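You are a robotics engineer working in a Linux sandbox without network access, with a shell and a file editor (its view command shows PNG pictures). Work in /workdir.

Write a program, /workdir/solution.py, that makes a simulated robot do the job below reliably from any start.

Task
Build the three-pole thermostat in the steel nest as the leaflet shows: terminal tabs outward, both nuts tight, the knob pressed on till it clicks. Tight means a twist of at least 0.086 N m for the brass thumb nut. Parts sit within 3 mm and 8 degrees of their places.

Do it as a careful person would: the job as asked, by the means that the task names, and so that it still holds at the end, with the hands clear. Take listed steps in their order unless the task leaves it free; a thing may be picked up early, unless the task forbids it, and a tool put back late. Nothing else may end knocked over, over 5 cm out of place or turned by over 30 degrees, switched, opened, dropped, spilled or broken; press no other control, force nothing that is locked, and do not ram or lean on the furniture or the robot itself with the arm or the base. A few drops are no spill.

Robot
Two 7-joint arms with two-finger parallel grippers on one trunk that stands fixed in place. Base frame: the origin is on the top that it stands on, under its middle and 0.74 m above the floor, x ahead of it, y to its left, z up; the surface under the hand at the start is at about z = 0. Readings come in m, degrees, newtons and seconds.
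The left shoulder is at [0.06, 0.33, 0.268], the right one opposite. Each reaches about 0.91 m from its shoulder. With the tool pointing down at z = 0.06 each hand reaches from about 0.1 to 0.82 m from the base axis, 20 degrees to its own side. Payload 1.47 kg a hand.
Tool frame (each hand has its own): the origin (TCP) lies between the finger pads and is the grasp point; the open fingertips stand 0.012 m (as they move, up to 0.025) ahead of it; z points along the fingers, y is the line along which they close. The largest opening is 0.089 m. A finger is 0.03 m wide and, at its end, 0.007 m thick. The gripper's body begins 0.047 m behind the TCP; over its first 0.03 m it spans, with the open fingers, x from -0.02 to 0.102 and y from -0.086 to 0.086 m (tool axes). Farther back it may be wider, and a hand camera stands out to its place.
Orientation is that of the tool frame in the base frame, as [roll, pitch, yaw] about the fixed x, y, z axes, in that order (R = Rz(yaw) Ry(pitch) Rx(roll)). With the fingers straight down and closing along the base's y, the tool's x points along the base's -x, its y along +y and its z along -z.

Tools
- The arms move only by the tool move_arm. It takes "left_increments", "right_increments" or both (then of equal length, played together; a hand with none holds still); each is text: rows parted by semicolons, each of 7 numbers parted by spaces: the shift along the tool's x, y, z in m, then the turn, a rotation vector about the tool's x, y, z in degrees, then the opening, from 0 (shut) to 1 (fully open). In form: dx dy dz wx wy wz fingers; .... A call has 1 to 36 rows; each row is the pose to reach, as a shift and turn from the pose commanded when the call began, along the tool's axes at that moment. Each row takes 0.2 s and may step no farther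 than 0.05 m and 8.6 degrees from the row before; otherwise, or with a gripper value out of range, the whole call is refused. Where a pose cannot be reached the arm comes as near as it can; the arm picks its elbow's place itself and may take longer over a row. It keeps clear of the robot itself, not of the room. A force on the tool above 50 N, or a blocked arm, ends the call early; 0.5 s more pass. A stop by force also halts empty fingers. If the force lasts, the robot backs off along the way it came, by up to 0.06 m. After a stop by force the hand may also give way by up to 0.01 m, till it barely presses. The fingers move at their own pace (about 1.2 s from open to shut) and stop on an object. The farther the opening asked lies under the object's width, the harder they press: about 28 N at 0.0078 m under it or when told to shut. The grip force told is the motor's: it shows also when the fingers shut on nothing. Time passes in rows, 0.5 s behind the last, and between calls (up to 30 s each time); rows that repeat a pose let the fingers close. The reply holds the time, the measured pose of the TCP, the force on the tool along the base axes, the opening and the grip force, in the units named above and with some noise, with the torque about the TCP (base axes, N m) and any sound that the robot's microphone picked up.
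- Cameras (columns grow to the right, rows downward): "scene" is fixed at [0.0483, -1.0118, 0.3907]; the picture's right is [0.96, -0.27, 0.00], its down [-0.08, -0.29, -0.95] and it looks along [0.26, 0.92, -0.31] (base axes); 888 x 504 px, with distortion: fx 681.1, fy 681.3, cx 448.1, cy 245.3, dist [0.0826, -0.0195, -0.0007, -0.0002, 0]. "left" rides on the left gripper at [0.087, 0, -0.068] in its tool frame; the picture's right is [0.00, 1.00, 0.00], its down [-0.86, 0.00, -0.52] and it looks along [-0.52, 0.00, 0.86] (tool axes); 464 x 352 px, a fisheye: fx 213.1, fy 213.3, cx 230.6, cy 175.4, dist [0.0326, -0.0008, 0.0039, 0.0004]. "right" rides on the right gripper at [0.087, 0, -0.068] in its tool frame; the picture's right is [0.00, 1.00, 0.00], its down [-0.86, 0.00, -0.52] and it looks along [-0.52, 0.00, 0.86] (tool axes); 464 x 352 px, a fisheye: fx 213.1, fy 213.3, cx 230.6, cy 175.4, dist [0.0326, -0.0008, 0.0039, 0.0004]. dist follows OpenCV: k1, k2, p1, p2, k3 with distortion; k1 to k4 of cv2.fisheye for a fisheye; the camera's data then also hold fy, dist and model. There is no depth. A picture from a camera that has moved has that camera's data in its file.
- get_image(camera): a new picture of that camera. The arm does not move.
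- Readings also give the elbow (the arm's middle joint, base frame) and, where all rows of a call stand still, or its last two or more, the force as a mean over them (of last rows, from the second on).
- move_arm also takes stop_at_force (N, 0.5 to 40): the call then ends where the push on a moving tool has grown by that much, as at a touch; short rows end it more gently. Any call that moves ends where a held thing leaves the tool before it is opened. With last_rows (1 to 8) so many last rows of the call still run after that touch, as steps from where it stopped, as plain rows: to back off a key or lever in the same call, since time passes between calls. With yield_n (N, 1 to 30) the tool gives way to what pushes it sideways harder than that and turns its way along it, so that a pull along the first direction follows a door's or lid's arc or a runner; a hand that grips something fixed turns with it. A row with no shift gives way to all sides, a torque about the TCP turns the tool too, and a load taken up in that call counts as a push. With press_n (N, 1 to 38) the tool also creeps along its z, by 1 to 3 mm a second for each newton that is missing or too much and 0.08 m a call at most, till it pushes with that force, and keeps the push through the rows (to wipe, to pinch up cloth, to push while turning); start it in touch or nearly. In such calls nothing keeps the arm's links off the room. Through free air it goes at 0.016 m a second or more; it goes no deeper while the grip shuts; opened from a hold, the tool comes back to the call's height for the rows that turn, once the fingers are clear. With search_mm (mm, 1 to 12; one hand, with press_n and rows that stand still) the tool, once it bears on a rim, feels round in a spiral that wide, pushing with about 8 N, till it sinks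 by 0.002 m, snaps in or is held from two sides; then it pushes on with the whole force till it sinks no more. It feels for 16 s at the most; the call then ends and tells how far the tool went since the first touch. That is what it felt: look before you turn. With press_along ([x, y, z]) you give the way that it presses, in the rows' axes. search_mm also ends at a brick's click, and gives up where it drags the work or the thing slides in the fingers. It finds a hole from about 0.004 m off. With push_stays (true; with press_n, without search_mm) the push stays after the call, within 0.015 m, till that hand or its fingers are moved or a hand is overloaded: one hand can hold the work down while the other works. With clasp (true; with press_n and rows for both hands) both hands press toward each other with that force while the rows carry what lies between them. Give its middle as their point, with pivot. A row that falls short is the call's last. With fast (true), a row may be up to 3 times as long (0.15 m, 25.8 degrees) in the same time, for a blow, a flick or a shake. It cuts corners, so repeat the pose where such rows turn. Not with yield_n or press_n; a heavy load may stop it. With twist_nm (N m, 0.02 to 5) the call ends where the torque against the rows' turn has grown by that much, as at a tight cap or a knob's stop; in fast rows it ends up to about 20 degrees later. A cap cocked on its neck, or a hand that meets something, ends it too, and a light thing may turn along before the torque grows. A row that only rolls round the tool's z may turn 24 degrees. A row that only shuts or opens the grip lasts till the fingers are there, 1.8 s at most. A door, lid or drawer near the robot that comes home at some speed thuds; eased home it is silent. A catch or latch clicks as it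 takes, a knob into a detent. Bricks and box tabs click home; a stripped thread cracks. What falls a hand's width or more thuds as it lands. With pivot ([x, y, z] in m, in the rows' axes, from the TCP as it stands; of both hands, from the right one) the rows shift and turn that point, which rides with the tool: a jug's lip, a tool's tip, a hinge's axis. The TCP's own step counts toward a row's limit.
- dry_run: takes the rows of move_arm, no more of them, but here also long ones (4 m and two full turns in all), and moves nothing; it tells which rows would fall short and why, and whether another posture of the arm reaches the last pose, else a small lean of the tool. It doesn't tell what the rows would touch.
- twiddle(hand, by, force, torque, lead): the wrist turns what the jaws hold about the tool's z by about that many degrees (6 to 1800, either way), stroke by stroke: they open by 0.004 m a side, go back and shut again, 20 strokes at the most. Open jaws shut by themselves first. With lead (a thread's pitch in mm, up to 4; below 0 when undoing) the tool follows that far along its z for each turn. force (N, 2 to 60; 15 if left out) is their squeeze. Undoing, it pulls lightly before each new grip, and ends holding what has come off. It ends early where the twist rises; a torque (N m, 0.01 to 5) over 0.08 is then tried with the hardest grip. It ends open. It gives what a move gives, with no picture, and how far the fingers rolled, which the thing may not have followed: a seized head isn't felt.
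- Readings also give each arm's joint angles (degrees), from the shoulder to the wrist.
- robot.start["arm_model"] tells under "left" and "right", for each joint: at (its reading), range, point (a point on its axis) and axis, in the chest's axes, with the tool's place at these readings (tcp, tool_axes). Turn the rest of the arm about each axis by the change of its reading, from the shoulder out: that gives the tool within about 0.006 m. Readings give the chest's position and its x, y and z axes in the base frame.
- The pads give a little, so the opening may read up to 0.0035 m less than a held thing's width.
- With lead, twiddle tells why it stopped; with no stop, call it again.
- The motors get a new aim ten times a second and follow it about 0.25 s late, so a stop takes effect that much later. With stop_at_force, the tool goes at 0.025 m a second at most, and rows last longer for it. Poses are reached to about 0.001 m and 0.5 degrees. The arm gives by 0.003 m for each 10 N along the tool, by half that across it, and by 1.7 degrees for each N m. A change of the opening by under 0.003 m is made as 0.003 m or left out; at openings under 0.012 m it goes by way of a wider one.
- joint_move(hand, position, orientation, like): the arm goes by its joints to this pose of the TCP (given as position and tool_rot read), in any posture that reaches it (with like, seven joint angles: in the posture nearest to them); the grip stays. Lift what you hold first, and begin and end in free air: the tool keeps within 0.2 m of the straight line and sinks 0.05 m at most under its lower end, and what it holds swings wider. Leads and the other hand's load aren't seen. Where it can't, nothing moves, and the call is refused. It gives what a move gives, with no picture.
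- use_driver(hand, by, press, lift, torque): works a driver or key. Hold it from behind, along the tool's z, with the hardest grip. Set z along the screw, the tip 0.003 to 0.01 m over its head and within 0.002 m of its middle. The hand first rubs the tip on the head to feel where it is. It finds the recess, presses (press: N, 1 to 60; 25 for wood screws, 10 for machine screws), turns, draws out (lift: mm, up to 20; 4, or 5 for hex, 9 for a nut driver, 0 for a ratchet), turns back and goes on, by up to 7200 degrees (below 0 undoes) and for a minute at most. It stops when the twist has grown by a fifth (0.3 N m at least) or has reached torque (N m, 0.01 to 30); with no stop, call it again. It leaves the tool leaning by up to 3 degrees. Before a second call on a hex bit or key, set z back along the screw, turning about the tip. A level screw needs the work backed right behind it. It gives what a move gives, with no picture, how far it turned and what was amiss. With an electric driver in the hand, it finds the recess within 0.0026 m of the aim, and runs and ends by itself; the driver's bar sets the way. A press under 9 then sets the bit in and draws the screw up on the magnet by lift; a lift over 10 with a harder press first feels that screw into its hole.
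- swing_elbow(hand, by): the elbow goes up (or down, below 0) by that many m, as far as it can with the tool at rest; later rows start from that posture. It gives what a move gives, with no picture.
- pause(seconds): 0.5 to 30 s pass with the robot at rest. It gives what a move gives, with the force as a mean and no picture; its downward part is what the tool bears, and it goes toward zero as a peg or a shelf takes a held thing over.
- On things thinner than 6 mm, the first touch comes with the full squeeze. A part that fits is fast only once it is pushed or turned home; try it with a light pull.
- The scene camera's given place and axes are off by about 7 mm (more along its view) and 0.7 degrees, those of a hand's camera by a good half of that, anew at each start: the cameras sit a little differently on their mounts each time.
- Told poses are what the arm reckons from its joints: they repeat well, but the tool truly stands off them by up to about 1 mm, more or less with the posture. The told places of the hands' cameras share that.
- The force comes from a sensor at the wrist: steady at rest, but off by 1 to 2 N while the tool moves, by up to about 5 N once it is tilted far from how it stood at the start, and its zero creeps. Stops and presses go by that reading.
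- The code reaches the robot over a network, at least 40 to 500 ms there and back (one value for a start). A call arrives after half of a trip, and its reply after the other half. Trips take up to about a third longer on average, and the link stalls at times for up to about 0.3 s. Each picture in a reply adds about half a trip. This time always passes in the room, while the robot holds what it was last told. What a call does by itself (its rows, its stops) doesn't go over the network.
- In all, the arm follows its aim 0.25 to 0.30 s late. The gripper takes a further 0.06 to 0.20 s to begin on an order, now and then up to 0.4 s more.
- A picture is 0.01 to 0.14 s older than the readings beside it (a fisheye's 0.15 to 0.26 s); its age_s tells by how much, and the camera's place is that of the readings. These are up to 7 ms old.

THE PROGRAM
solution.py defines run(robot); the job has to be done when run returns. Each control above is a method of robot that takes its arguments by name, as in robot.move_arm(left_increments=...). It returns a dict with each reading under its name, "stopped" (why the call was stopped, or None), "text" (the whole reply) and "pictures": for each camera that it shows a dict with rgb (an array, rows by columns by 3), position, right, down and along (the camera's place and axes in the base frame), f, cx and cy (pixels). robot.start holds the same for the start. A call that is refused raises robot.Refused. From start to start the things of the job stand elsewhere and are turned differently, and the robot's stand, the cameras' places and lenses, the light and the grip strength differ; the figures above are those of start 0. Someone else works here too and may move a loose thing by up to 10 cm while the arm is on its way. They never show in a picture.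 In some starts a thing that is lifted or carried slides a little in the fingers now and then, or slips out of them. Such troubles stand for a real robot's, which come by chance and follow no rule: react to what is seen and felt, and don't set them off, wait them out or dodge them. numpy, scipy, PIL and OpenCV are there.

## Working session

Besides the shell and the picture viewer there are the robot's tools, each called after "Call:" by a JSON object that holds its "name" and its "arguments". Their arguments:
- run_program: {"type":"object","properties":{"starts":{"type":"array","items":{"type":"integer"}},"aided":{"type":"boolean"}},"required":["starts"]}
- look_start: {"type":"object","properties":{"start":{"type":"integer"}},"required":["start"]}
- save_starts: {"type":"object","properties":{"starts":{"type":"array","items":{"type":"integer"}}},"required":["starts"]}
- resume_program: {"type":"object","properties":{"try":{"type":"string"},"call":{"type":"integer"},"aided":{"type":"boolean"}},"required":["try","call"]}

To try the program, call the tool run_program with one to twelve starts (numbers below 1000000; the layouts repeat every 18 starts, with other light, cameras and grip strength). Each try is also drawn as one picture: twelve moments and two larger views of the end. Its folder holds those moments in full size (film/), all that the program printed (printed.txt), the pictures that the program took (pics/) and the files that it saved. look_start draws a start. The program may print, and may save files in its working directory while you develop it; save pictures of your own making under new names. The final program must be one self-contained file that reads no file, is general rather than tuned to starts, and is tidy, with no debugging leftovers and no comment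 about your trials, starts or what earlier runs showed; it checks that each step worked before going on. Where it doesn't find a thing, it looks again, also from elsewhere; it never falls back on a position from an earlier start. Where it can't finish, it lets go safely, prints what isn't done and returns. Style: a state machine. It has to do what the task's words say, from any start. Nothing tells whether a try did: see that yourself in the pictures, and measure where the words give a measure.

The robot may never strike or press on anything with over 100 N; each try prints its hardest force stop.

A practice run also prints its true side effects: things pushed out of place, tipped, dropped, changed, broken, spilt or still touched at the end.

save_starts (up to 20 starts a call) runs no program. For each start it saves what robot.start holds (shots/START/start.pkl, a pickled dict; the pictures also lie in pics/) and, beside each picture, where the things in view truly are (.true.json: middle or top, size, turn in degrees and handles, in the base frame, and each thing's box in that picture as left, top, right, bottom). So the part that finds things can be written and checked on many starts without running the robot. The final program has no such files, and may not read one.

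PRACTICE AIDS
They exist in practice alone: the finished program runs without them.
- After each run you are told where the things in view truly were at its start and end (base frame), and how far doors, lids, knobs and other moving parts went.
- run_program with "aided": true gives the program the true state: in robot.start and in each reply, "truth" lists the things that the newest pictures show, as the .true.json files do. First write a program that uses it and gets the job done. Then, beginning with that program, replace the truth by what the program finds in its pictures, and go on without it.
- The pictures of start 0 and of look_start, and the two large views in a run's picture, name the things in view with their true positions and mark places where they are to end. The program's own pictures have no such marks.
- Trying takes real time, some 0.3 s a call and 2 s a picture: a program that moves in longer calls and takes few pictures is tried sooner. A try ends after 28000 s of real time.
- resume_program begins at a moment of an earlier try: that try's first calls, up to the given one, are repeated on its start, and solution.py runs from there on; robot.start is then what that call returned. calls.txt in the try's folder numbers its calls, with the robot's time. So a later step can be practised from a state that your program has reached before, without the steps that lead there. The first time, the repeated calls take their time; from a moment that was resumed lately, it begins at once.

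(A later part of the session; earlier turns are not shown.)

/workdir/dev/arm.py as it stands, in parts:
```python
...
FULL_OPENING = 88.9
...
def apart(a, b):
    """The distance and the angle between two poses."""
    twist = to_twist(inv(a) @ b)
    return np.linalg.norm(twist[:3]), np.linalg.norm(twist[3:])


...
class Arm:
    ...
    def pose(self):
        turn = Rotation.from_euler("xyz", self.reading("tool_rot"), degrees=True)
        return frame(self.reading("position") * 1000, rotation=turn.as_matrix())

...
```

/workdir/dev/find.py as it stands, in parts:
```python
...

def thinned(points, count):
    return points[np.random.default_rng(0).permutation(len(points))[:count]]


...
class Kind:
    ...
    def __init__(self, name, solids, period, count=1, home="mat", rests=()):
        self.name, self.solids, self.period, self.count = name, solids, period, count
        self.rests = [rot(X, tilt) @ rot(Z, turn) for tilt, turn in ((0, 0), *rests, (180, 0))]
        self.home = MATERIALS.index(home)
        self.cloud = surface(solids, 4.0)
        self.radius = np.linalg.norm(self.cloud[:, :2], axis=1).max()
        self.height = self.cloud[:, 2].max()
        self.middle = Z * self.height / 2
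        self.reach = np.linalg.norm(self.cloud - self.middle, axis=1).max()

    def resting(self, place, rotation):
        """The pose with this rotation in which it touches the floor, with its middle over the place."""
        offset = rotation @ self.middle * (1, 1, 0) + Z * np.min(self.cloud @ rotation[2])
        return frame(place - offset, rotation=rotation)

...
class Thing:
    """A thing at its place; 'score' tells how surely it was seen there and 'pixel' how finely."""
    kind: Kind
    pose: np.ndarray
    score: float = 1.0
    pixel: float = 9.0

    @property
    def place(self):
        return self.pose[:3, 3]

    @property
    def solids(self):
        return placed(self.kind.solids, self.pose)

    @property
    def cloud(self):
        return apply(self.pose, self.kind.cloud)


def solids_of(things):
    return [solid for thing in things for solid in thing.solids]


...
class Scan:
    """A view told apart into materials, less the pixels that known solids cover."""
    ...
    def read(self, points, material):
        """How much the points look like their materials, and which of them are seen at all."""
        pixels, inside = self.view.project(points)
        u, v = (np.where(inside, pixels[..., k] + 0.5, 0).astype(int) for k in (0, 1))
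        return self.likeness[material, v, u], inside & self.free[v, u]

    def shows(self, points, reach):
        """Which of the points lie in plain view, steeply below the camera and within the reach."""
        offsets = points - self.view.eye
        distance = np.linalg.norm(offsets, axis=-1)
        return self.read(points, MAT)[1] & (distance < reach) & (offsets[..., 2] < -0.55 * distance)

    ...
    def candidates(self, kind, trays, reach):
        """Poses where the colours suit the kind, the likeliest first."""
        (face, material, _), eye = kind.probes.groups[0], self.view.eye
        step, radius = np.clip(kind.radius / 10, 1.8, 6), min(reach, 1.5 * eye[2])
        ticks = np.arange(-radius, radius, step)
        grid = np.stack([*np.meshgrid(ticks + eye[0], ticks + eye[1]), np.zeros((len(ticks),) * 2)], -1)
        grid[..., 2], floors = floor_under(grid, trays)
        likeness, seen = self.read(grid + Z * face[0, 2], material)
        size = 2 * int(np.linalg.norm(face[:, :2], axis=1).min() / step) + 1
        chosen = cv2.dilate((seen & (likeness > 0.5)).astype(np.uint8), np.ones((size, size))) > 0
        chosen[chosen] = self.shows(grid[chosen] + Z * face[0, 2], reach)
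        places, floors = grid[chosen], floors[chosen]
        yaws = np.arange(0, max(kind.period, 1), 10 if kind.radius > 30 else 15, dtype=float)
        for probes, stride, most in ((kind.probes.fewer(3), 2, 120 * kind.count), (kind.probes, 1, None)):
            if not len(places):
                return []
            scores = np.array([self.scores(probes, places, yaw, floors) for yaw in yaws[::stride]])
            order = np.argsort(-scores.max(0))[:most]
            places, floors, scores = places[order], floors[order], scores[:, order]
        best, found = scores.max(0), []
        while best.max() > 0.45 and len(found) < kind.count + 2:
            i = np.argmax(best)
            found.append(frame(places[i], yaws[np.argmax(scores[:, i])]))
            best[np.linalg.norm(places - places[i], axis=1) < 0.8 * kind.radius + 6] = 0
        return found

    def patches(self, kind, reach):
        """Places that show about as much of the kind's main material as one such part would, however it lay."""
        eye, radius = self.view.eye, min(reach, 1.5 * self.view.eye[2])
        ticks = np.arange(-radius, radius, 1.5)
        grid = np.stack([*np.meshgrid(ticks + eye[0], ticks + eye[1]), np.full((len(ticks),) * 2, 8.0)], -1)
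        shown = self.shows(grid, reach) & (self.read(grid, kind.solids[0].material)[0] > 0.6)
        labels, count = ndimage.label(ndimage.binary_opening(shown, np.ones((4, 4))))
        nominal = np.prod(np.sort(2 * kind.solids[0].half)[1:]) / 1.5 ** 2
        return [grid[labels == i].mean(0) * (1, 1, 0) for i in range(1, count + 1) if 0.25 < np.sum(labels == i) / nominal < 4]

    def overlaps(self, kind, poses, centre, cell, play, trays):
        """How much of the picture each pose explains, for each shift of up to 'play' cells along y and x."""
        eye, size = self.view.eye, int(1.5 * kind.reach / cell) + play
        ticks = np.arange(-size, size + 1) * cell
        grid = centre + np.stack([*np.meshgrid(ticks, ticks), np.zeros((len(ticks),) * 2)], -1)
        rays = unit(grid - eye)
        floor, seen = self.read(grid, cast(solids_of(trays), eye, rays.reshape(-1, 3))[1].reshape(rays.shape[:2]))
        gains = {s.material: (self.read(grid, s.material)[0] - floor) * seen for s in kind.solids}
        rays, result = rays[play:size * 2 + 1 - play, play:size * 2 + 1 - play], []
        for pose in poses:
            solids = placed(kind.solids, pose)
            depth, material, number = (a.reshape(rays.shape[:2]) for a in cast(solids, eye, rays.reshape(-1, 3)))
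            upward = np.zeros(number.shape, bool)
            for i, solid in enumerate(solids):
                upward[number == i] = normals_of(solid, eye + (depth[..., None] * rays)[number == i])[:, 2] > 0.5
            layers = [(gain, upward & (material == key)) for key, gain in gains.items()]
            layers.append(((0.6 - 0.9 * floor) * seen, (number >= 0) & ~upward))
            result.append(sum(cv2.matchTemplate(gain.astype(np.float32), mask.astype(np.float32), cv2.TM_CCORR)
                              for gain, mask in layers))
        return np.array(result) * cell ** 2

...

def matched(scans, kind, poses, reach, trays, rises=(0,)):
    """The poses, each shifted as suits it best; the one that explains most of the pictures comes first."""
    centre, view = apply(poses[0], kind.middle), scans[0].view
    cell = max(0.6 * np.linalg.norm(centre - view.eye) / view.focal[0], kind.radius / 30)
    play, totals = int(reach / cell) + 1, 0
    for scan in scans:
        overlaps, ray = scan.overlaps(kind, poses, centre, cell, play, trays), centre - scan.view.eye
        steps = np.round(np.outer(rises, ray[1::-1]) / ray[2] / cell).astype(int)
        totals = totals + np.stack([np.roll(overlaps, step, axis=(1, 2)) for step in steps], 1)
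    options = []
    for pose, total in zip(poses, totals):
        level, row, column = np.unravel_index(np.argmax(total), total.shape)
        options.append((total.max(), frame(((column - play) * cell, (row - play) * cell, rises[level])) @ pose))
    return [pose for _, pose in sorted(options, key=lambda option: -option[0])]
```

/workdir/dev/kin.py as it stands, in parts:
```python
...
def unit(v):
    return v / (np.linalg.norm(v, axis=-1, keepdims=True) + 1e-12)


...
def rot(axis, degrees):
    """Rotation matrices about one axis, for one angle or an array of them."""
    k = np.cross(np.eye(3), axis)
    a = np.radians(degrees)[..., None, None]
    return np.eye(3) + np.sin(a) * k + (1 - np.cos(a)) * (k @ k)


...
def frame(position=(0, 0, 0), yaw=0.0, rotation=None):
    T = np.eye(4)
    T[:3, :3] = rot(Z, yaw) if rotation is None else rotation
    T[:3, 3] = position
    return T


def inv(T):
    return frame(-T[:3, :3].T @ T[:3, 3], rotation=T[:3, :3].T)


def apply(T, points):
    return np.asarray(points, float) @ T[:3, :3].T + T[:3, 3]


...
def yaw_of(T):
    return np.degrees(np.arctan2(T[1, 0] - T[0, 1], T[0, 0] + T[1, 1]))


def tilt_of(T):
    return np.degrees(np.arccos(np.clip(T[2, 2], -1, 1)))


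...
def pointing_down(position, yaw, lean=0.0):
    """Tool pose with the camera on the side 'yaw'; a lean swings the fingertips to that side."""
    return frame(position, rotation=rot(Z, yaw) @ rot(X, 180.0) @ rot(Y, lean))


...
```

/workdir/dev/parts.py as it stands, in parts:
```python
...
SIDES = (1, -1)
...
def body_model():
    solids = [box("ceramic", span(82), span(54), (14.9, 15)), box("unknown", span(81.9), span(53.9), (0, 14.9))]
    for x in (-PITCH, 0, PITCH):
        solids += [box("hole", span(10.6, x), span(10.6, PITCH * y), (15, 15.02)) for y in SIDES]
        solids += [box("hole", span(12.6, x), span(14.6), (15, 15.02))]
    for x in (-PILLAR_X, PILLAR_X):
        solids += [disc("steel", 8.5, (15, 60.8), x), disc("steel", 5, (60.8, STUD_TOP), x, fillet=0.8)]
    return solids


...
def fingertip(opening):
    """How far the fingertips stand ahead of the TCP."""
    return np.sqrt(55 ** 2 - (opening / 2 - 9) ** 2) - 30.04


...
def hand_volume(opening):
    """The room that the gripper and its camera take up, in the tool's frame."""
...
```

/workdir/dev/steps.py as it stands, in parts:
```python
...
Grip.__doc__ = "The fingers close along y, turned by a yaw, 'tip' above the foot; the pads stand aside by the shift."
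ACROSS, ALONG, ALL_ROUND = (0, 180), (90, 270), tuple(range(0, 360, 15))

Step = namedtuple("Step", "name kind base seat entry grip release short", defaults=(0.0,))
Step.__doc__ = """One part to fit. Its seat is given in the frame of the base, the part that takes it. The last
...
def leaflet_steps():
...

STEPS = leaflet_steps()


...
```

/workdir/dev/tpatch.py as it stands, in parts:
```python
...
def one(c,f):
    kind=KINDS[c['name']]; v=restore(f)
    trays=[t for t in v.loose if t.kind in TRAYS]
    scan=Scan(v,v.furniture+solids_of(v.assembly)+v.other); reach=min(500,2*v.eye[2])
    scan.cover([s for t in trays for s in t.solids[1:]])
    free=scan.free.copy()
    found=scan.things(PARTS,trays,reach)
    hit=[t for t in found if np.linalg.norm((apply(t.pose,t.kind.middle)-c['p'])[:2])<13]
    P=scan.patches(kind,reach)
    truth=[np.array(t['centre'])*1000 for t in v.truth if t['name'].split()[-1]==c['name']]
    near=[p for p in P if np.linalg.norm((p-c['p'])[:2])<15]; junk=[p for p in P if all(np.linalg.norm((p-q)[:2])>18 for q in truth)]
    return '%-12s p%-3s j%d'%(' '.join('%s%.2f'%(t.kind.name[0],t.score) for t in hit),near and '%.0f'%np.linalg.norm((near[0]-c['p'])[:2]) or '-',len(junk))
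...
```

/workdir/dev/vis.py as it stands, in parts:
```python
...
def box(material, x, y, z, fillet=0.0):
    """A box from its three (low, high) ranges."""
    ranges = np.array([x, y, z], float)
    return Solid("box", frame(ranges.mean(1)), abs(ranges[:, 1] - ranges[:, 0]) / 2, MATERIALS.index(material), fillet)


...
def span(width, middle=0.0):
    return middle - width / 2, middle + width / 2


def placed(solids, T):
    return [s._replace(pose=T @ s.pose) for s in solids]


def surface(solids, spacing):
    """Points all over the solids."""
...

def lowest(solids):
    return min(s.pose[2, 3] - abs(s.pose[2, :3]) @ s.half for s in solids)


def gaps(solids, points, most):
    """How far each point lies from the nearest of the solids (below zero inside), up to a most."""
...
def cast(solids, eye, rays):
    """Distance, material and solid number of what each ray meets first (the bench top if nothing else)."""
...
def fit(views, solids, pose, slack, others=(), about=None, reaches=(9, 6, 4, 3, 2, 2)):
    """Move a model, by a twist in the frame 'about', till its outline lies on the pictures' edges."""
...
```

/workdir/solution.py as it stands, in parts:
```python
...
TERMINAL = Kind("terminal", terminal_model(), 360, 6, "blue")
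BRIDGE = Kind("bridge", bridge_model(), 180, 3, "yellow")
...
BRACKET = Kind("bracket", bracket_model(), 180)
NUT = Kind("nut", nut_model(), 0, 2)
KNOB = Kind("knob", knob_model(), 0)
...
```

View /tmp/o.png

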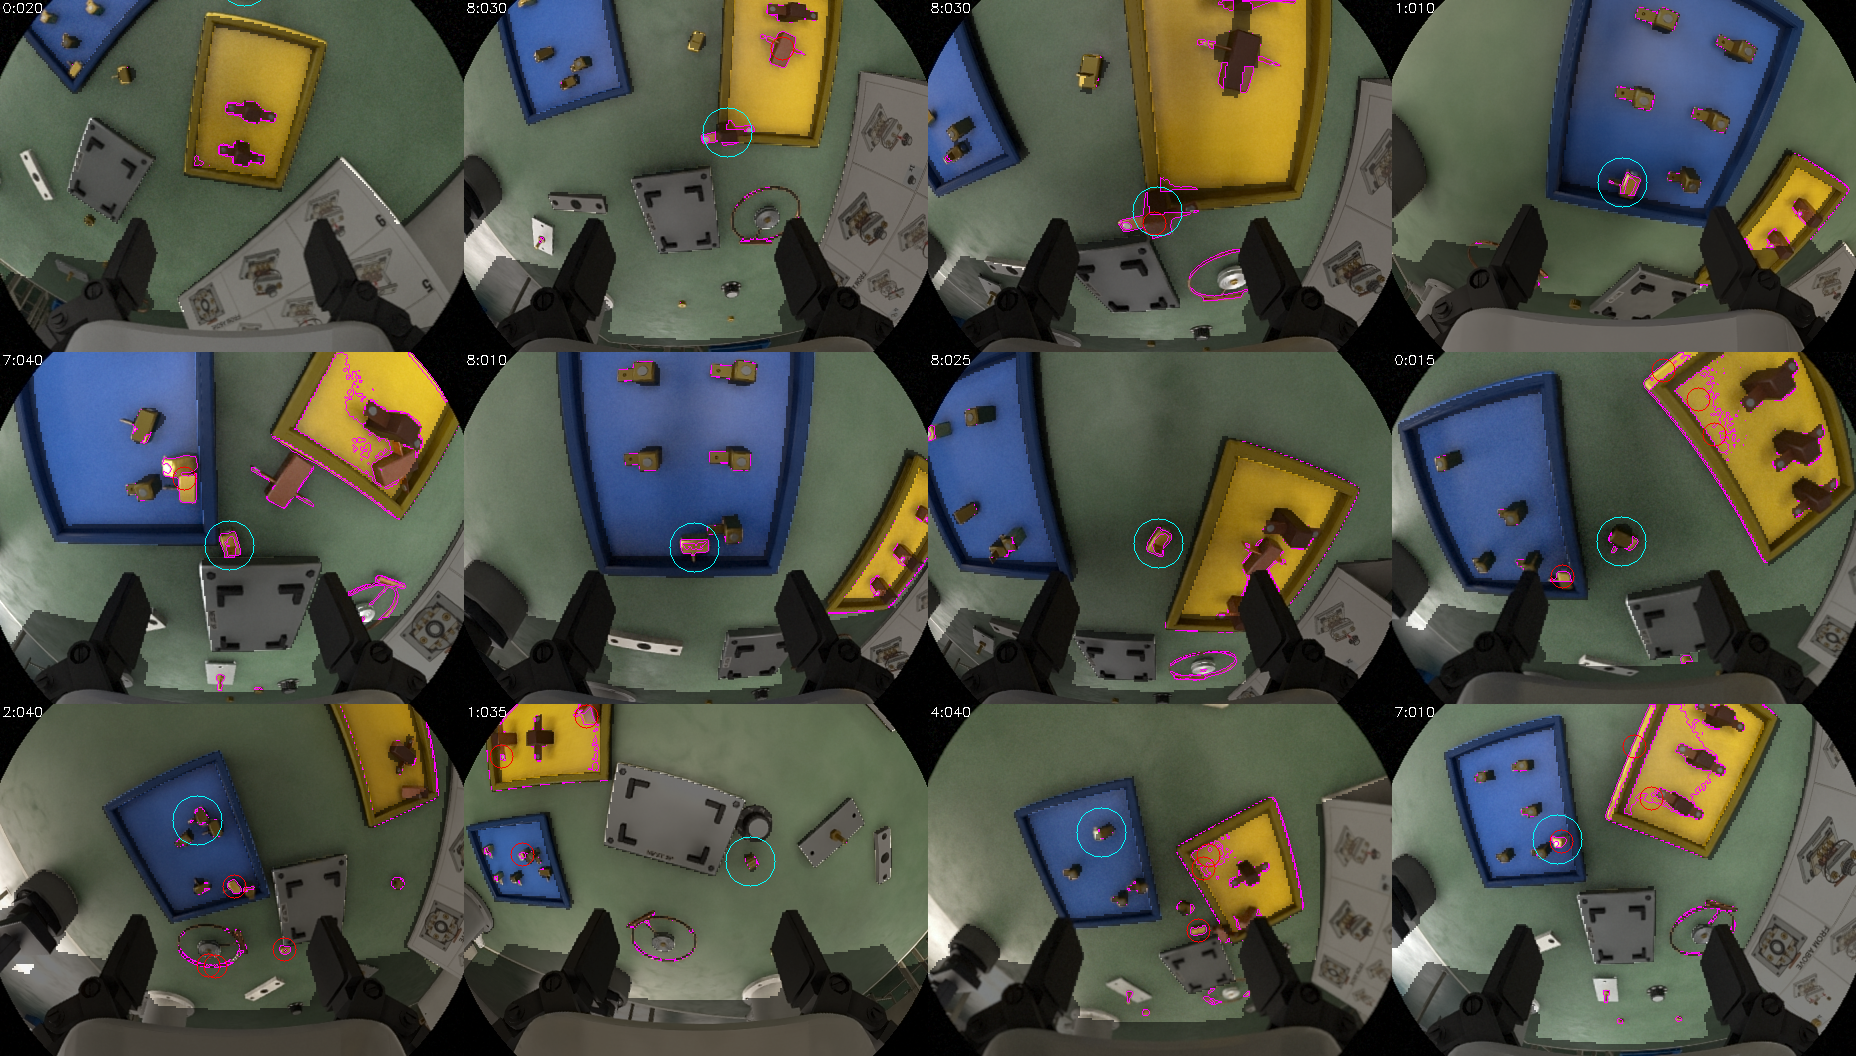

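```bash
cd /workdir/dev; python - <<'EOF'
s=open('find.py').read()
a=s.index('    def patches(self'); b=s.index('    def overlaps(self')
s=s[:a]+'''    def bare(self, points, trays):
        """How much the points look like the mat or the tray behind them, and which of them are seen at all."""
        behind = cast(solids_of(trays), self.view.eye, unit(points - self.view.eye).reshape(-1, 3))[1]
        return self.read(points, behind.reshape(points.shape[:-1]))

    def patches(self, kind, trays, reach):
        """Places that show something of the kind's size and material, however it may lie."""
        eye, bulk = self.view.eye, kind.solids[0]
        grid = square_grid(eye * (1, 1, 0) + 8 * Z, int(min(reach / 1.5, eye[2])), 1.5)
        shown = self.shows(grid, reach) & (self.bare(grid, trays)[0] < 0.4)
        labels, count = ndimage.label(ndimage.binary_opening(shown, np.ones((4, 4))))
        blobs = [grid[labels == i] for i in range(1, count + 1)]
        face = np.prod(np.sort(2 * bulk.half)[1:]) / 1.5 ** 2
        return [blob.mean(0) * (1, 1, 0) for blob in blobs
                if 0.3 < len(blob) / face < 5 and self.read(blob, bulk.material)[0].mean() > 0.35]

'''+s[b:]
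s=s.replace('''        eye, size = self.view.eye, int(1.5 * kind.reach / cell) + play
        ticks = np.arange(-size, size + 1) * cell
        grid = centre + np.stack([*np.meshgrid(ticks, ticks), np.zeros((len(ticks),) * 2)], -1)
        rays = unit(grid - eye)
        floor, seen = self.read(grid, cast(solids_of(trays), eye, rays.reshape(-1, 3))[1].reshape(rays.shape[:2]))
        gains = {s.material: (self.read(grid, s.material)[0] - floor) * seen for s in kind.solids}
        rays, result = rays[play:size * 2 + 1 - play, play:size * 2 + 1 - play], []
''','''        eye, size = self.view.eye, int(1.5 * kind.reach / cell)
        grid, rays, result = square_grid(centre, size + play, cell), unit(square_grid(centre, size, cell) - eye), []
        floor, seen = self.bare(grid, trays)
        gains = {s.material: (self.read(grid, s.material)[0] - floor) * seen for s in kind.solids}
''')
s=s.replace('''def thinned(''','''def square_grid(centre, size, cell):
    """A level grid that reaches so many cells to each side of the centre."""
    ticks = np.arange(-size, size + 1) * cell
    return centre + np.stack([*np.meshgrid(ticks, ticks), np.zeros((len(ticks),) * 2)], -1)


def thinned(''')
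s=s.replace('''        step, radius = np.clip(kind.radius / 10, 1.8, 6), min(reach, 1.5 * eye[2])
        ticks = np.arange(-radius, radius, step)
        grid = np.stack([*np.meshgrid(ticks + eye[0], ticks + eye[1]), np.zeros((len(ticks),) * 2)], -1)
''','''        step = np.clip(kind.radius / 10, 1.8, 6)
        grid = square_grid(eye, int(min(reach, 1.5 * eye[2]) / step), step)
''')
open('find.py','w').write(s)
s=open('tpatch.py').read()
s=s.replace("P=scan.patches(kind,reach)","P=Scan(v,v.furniture+solids_of(v.assembly+[t for t in found if t.score>0.85 or np.linalg.norm(t.place-c['p'])>200])+v.other).patches(kind,trays,reach)")
s=s.replace("t['name'].split()[-1]==c['name']]","True]")
open('tpatch.py','w').write(s)
EOF
OMP_NUM_THREADS=1 python tpatch.py | cut -c1-70 | paste - - | column -t -s$'\t'
```

```text
bash: column: command not found
```

```bash
cd /workdir/dev; OMP_NUM_THREADS=1 python tpatch.py > /tmp/tp.txt; sed 's/  */ /g' /tmp/tp.txt | paste - -
```

```text
8:057 brac 9 | b0.78 p12 j0	0:020 brid 90 | p- j0 | p2 j0
0:030 brid 80 | p2 j0 | p1 j0	0:045 brid 85 | b0.74 p2 j0 | p5 j0
1:020 brid 49 | b0.70 p2 j0 | p10 j0	1:045 brid 49 | b0.68 p4 j0 | p9 j0
2:020 brid 49 | p4 j0 | p11 j0	2:030 brid 90 | p2 j1 | b0.65 p3 j0
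4:020 brid 49 | b0.70 p- j0 | p10 j0	7:020 brid 90 | p3 j0 | p2 j0
7:030 brid 90 | p11 j0 | p- j1	7:045 brid 90 | p- j0 | p4 j1
8:020 brid 90 | p1 j0 | p14 j1	8:030 brid 0 | p10 j0 | p- j2
8:059 caps 8 | c0.77 p3 j1	0:055 knob 180 | p3 j0
4:066 knob 107 | p7 j0	7:056 knob 180 | p2 j0
8:055 knob 180 | p5 j0	1:035 nut 90 | t0.73 p2 j1 | n0.74 p1 j0
2:035 nut 90 | n0.84 p1 j0 | n0.77 p1 j0	2:060 nut 90 | n0.93 p- j0 | n0.78 p1 j0
4:035 nut 90 | n0.85 p1 j0 | n0.77 p2 j0	4:061 nut 90 | t0.71 p2 j3 | n0.79 p1 j0
7:050 nut 90 | n0.80 p1 j0 | n0.69 p1 j0	0:010 term 90 | t0.64 p3 j0 | p4 j0
0:015 term 90 | t0.68 p4 j4 | p5 j2	0:025 term 35 | p3 j0 | t0.64 p5 j0
1:010 term 90 | t0.80 p5 j0 | p5 j0	1:040 term 90 | t0.84 p4 j3 | t0.77 p5 j0
2:010 term 90 | t0.75 p4 j2 | t0.68 p6 j0	2:025 term 90 | t0.78 p4 j0 | t0.64 p6 j0
2:040 term 45 | t0.72 p10 j1 | p13 j0	4:010 term 90 | n0.75 p1 j4 | t0.64 p1 j0
4:015 term 90 | n0.73 t0.67 p1 j0 | p- j0	4:025 term 34 | t0.65 p4 j0 | p7 j0
4:040 term 35 | p2 j1 | p4 j0	7:010 term 22 | p3 j2 | t0.72 p6 j0
7:015 term 90 | p8 j0 | p5 j0	7:025 term 90 | t0.73 p4 j2 | t0.74 p6 j0
7:040 term 90 | p0 j0 | p1 j1	8:010 term 90 | t0.70 p1 j0 | p4 j0
8:015 term 35 | t0.73 p2 j1 | t0.66 p5 j0	8:025 term 90 | p2 j0 | p3 j0
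```

```bash
cd /workdir/dev; python - <<'EOF'
def sub(path, pairs):
    s=open(path).read()
    for a,b in pairs:
        assert s.count(a)==1, (path, s.count(a), a[:60])
        s=s.replace(a,b)
    open(path,'w').write(s)

sub('vis.py',[('''def lowest(solids):
    return min(s.pose[2, 3] - abs(s.pose[2, :3]) @ s.half for s in solids)
''','''def lowest(solids):
    drops = [abs(s.pose[2, :3]) * s.half for s in solids]
    return min(s.pose[2, 3] - z - (x + y if s.shape == "box" else np.hypot(x, y)) for s, (x, y, z) in zip(solids, drops))
''')])
sub('parts.py',[('''[box("ceramic", span(82), span(54), (14.9, 15)), box("unknown", span(81.9), span(53.9), (0, 14.9))]''',
 '''[box("ceramic", span(82), span(54), (14.9, 15)), box("unknown", span(81.9), span(53.9), (0, 14.9))]''')])
sub('find.py',[('''    """A thing at its place; 'score' tells how surely it was seen there and 'pixel' how finely."""''',
'''    """A thing at its place; 'score' tells how surely it was seen there and 'pixel' how finely.
    A fallen thing does not stand upright on the mat or in a tray."""'''),
('''    pixel: float = 9.0

''','''    pixel: float = 9.0
    fallen: bool = False

'''),
('''    def bare(self, points, trays):
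        """How much the points look like the mat or the tray behind them, and which of them are seen at all."""
        behind = cast(solids_of(trays), self.view.eye, unit(points - self.view.eye).reshape(-1, 3))[1]
''','''    def bare(self, points, supports):
        """How much the points look like the mat or the support behind them, and which of them are seen at all."""
        behind = cast(solids_of(supports), self.view.eye, unit(points - self.view.eye).reshape(-1, 3))[1]
'''),
('def patches(self, kind, trays, reach)','def patches(self, kind, supports, reach)'),
('(self.bare(grid, trays)[0] < 0.4)','(self.bare(grid, supports)[0] < 0.4)'),
('''        return [blob.mean(0) * (1, 1, 0) for blob in blobs
                if 0.3 < len(blob) / face < 5 and self.read(blob, bulk.material)[0].mean() > 0.35]
''','''        rays = unit(np.reshape([blob.mean(0) - eye for blob in blobs if 0.3 < len(blob) / face < 5
                                and self.read(blob, bulk.material)[0].mean() > 0.35], (-1, 3)))
        return eye + rays * (cast(solids_of(supports), eye, rays)[0] + 8 / rays[:, 2])[:, None] - 6 * Z
'''),
('def overlaps(self, kind, poses, centre, cell, play, trays)','def overlaps(self, kind, poses, centre, cell, play, supports)'),
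('floor, seen = self.bare(grid, trays)','floor, seen = self.bare(grid, supports)'),
('def matched(scans, kind, poses, reach, trays, rises=(0,))','def matched(scans, kind, poses, reach, supports, rises=(0,))'),
('scan.overlaps(kind, poses, centre, cell, play, trays)','scan.overlaps(kind, poses, centre, cell, play, supports)'),
('''        self.reach = np.linalg.norm(self.cloud - self.middle, axis=1).max()
''','''        self.reach = np.linalg.norm(self.cloud - self.middle, axis=1).max()
        self.steady_tilt = 0.55 * np.degrees(np.arctan2(solids[0].half[:2].min(), self.height / 2))
'''),
])
s=open('find.py').read()
s+='''

def find_anyhow(scans, kinds, spot, supports, others):
    """The thing near the spot that best fits all the scans, in whatever way it lies."""
    views, options = [scan.view for scan in scans], []

    def best_after(kind, seeds):
        for seed in seeds:
            about = frame(apply(seed, kind.middle))
            found = fit(views, kind.solids, seed, (2, 2, 2, 8, 8, 8), others, about, (5, 4, 3, 3, 2, 2))
            area = sum(scan.overlaps(kind, [found.pose], about[:3, 3], kind.reach / 30, 0, supports).item() for scan in scans)
            options.append((Thing(kind, found.pose, found.quality), max(area, 1), found.count + 1))
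        things, areas, counts = zip(*options)
        merits = [thing.score / 2 - 0.06 * (tilt_of(thing.pose) > 120) for thing in things]
        return things[np.argmax(np.divide(areas, max(areas)) + np.divide(counts, 2 * max(counts)) + merits)]

    for kind in kinds:
        for rest in kind.rests:
            yaws = range(0, 360 if abs(rest[2, 2]) < 0.99 else kind.period or 1, 15)
            poses = [kind.resting(spot, rot(Z, yaw) @ rest) for yaw in yaws]
            best = best_after(kind, matched(scans, kind, poses, 12 + kind.radius / 2, supports, (-8, -4, 0, 4, 9))[:2])
    turns = [rot(X, flip) @ rot(Z, turn) for flip in (0, 180) for turn in range(0, best.kind.period or 1, 90)]
    middle = best.kind.middle
    return best_after(best.kind, [best.pose @ frame(middle - turn @ middle, rotation=turn) for turn in turns])
'''
open('find.py','w').write(s)

s=open('steps.py').read()
s=s.replace('''STEPS = leaflet_steps()
''','''def jaw_faces(solid):
    """The pairs of faces by which a solid can be pinched: a frame with y across them, and the half sizes in it."""
    if solid.shape == "box":
        return [(np.roll(solid.pose[:3, :3], k, axis=1), np.roll(solid.half, k)) for k in range(3)]
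    R, (radius, _, half_height) = solid.pose[:3, :3], solid.half
    level = np.degrees(np.arctan2(R[2, 1], R[2, 0]))
    sides = [(R @ rot(Z, level + turn), np.array([2.5, radius, half_height])) for turn in (0, 45, 90, 135)]
    return sides + [(R @ rot(X, 90.0), np.array([0.7 * radius, half_height, 0.7 * radius]))]


def releases(thing, tool):
    """How the part may be put down out of this grip, as (cost, tool's rotation): upright, less tilted or as it is."""
    tilt, held, options = tilt_of(thing.pose), inv(tool) @ thing.pose, []
    for lean in range(-40, 76, 5):
        turned = pointing_down((0, 0, 0), yaw_of(tool @ frame(rotation=rot(X, 180.0))), lean)
        after, change = tilt_of(turned @ held), apart(tool, turned)[1]
        if after <= thing.kind.steady_tilt:
            options.append((40 * after / thing.kind.steady_tilt + max(0, lean - 55), turned))
        elif after < min(tilt - 55, 115):
            options.append((80 + after / 2 + max(0, lean - 55), turned))
        elif change < 2.6 or lean == 0:
            options.append((250 + change, turned))
    return options


def pinches(thing, obstacles, floor):
    """Grips on a fallen part: their cost, the tool's pose, the width and the part's rotation when it is put down."""
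    shifts = np.array(list(product(range(-20, 21), [0], range(-10, 17))), float)
    for (R, half), side, lean in product(jaw_faces(thing.solids[0]), SIDES, range(-40, 71, 10)):
        across, width = side * R[:, 1], 2 * half[1]
        if abs(across[2]) > 0.65 or not 5 < width < FULL_OPENING - PINCH_SLACK:
            continue
        across = unit(across * (1, 1, abs(across[2]) > 0.12))
        down = unit(across[2] * across - Z)
        tip = frame(thing.solids[0].pose[:3, 3], rotation=np.stack([np.cross(across, down), across, down], 1) @ rot(Y, lean))
        tool, hand = tip @ frame((0, 0, -fingertip(width))), hand_volume(width + PINCH_SLACK)
        face = (square_grid(0, 4, 2 / 9)[..., [0, 2, 1]] * half).reshape(-1, 3) @ R.T @ tip[:3, :3] - shifts[:, None]
        area = 4 * half[0] * half[2]
        bite = area * np.clip(np.minimum(14 - abs(face[..., 0]), -1 - face[..., 2]) / 2, 0, 1).mean(1) / min(20, 0.7 * area)
        bite[lowest(placed(hand, tool)) + shifts @ tool[2, :3] < floor + 0.5] = 0
        bite[abs(shifts[:, 0]) > 0] *= 1 - abs(shifts[abs(shifts[:, 0]) > 0, 0]) / 200
        own = surface(thing.solids[1:], 2.0)
        own = own[abs(apply(inv(tool), own)[:, 1]) > width / 2 + 0.5]
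        for solids, points in ((hand_volume(width), np.concatenate([own + k * down for k in (0, 4, 8)])), (hand, obstacles)):
            points = apply(inv(tool), points[gaps(placed(solids[:6], tool), points, 28) < 28])
            usable = np.flatnonzero(bite >= 1)
            room = gaps(solids[:6], (points - shifts[usable, None]).reshape(-1, 3), 1).reshape(len(usable), len(points))
            bite[usable[room.min(1, initial=1) < 0.8]] = 0
        for cost, turned in releases(thing, tool):
            below = apply(turned @ inv(tool), thing.cloud)[:, 2].min() + 0.5 - lowest(placed(hand, turned))
            bites = np.where(shifts @ turned[2, :3] > below, bite, 0)
            if bites.max() >= 1:
                yield (cost + abs(lean) / 4 + 60 / min(bites.max(), 3), tool @ frame(shifts[np.argmax(bites)]), width,
                       (turned @ inv(tool) @ thing.pose)[:3, :3])


STEPS = leaflet_steps()
''')
s=s.replace('''ACROSS, ALONG, ALL_ROUND = (0, 180), (90, 270), tuple(range(0, 360, 15))
''','''ACROSS, ALONG, ALL_ROUND = (0, 180), (90, 270), tuple(range(0, 360, 15))
PINCH_SLACK = 9.0
''')
open('steps.py','w').write(s)
EOF
cat > tpinch.py <<'EOF'
from steps import *
import time
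for kind in (TERMINAL,BRIDGE,NUT,KNOB,BRACKET):
    for rest in kind.rests[1:]:
        t0=time.time(); thing=Thing(kind,kind.resting(np.zeros(3),rest))
        P=sorted(pinches(thing,np.zeros((0,3)),0),key=lambda p:p[0])
        def lean(T): return np.degrees(np.arctan2(T[2,0],-T[2,2]))
        print(kind.name,'%.0f'%tilt_of(thing.pose),rest[2].round(1),len(P),'%.1fs'%(time.time()-t0),' '.join('[%.0f w%.0f %.0f>%.0f t%.0f]'%(c,w,lean(T),lean(frame(rotation=G)@inv(thing.pose)@T),tilt_of(G)) for c,T,w,G in P[:7]), 'righting',sum(p[0]<200 for p in P))
EOF
python tpinch.py
```

```text
terminal 35 [0.  0.6 0.8] 262 0.4s [20 w9 0>0 t0] [20 w9 0>0 t0] [20 w9 0>-35 t0] [20 w9 0>35 t0] [23 w9 10>-25 t0] [23 w9 -10>25 t0] [23 w9 10>45 t0] righting 215
terminal 90 [1. 0. 0.] 75 0.4s [68 w9 70>-20 t0] [82 w9 70>-15 t5] [95 w9 70>-10 t10] [104 w9 0>75 t15] [104 w9 50>-25 t15] [108 w9 70>-5 t15] [144 w9 0>60 t30] righting 20
terminal 90 [ 0. -1.  0.] 118 0.4s [66 w9 -10>75 t5] [68 w9 70>-20 t0] [71 w9 70>-15 t5] [73 w9 -10>70 t10] [79 w9 70>-10 t10] [80 w9 0>75 t15] [80 w9 -10>65 t15] righting 36
terminal 90 [-1. -0.  0.] 75 0.4s [68 w9 70>-20 t0] [82 w9 70>-15 t5] [95 w9 70>-10 t10] [104 w9 0>75 t15] [104 w9 50>-25 t15] [108 w9 70>-5 t15] [144 w9 0>60 t30] righting 20
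terminal 138 [ 0.   0.7 -0.7] 107 0.2s [137 w9 -20>55 t63] [137 w9 -30>50 t58] [139 w9 -10>55 t73] [139 w9 -20>50 t68] [139 w9 -30>45 t63] [139 w9 -20>60 t58] [140 w9 -30>55 t53] righting 63
terminal 180 [ 0.  0. -1.] 233 0.6s [155 w9 -30>55 t95] [157 w9 -20>55 t105] [157 w9 -30>50 t100] [158 w9 -30>60 t90] [158 w9 60>-35 t85] [158 w9 70>-30 t80] [160 w9 -10>55 t115] righting 155
bridge 49 [0.  0.8 0.7] 112 0.2s [23 w12 0>50 t1] [26 w12 10>-40 t1] [26 w12 -10>40 t1] [28 w12 20>-30 t1] [28 w12 -20>30 t1] [31 w12 30>-20 t1] [31 w12 -30>20 t1] righting 70
bridge 90 [1. 0. 0.] 149 0.9s [42 w14 50>-40 t0] [44 w14 70>-20 t0] [44 w14 60>-30 t0] [50 w14 -40>50 t0] [56 w14 -30>60 t0] [59 w14 50>-35 t5] [61 w14 70>-15 t5] righting 59
bridge 147 [ 0.   0.5 -0.8] 168 1.4s [136 w12 -40>55 t52] [136 w12 70>-40 t37] [139 w12 -30>55 t62] [139 w12 -40>50 t57] [139 w12 60>-40 t47] [139 w12 -40>60 t47] [139 w12 70>-35 t42] righting 102
bridge 180 [ 0.  0. -1.] 352 2.3s [153 w14 -40>55 t85] [153 w14 -40>55 t85] [153 w12 -40>55 t85] [153 w12 -40>55 t85] [153 w12 70>-40 t70] [153 w12 70>-40 t70] [154 w14 70>-40 t70] righting 264
nut 90 [0. 1. 0.] 111 0.4s [75 w15 70>-5 t15] [76 w15 70>0 t20] [76 w15 -10>60 t20] [77 w15 0>65 t25] [77 w15 0>70 t20] [78 w15 -10>55 t25] [79 w15 0>60 t30] righting 21
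nut 180 [ 0.  0. -1.] 200 0.8s [179 w15 0>65 t115] [179 w15 0>65 t115] [179 w15 0>65 t115] [179 w15 0>65 t115] [179 w15 0>65 t115] [179 w15 0>65 t115] [179 w15 0>65 t115] righting 32
knob 107 [ 0.   1.  -0.3] 106 0.2s [76 w40 -30>55 t22] [77 w40 -30>60 t17] [81 w40 70>-20 t17] [82 w40 -30>50 t27] [84 w40 -20>70 t17] [84 w40 -20>65 t22] [84 w40 50>-35 t22] righting 62
knob 180 [ 0.  0. -1.] 704 0.9s [175 w40 -40>55 t85] [175 w40 -40>55 t85] [175 w40 -40>55 t85] [175 w40 -40>55 t85] [175 w40 -40>55 t85] [175 w40 -40>55 t85] [175 w40 -40>55 t85] righting 520
bracket 90 [0. 1. 0.] 0 0.0s  righting 0
bracket 126 [ 0.   0.8 -0.6] 0 0.0s  righting 0
bracket 180 [ 0.  0. -1.] 176 0.2s [153 w40 -40>55 t85] [153 w40 -40>55 t85] [153 w40 70>-40 t70] [153 w40 70>-40 t70] [155 w40 -30>55 t95] [155 w40 -30>55 t95] [155 w40 -40>50 t90] righting 132
```

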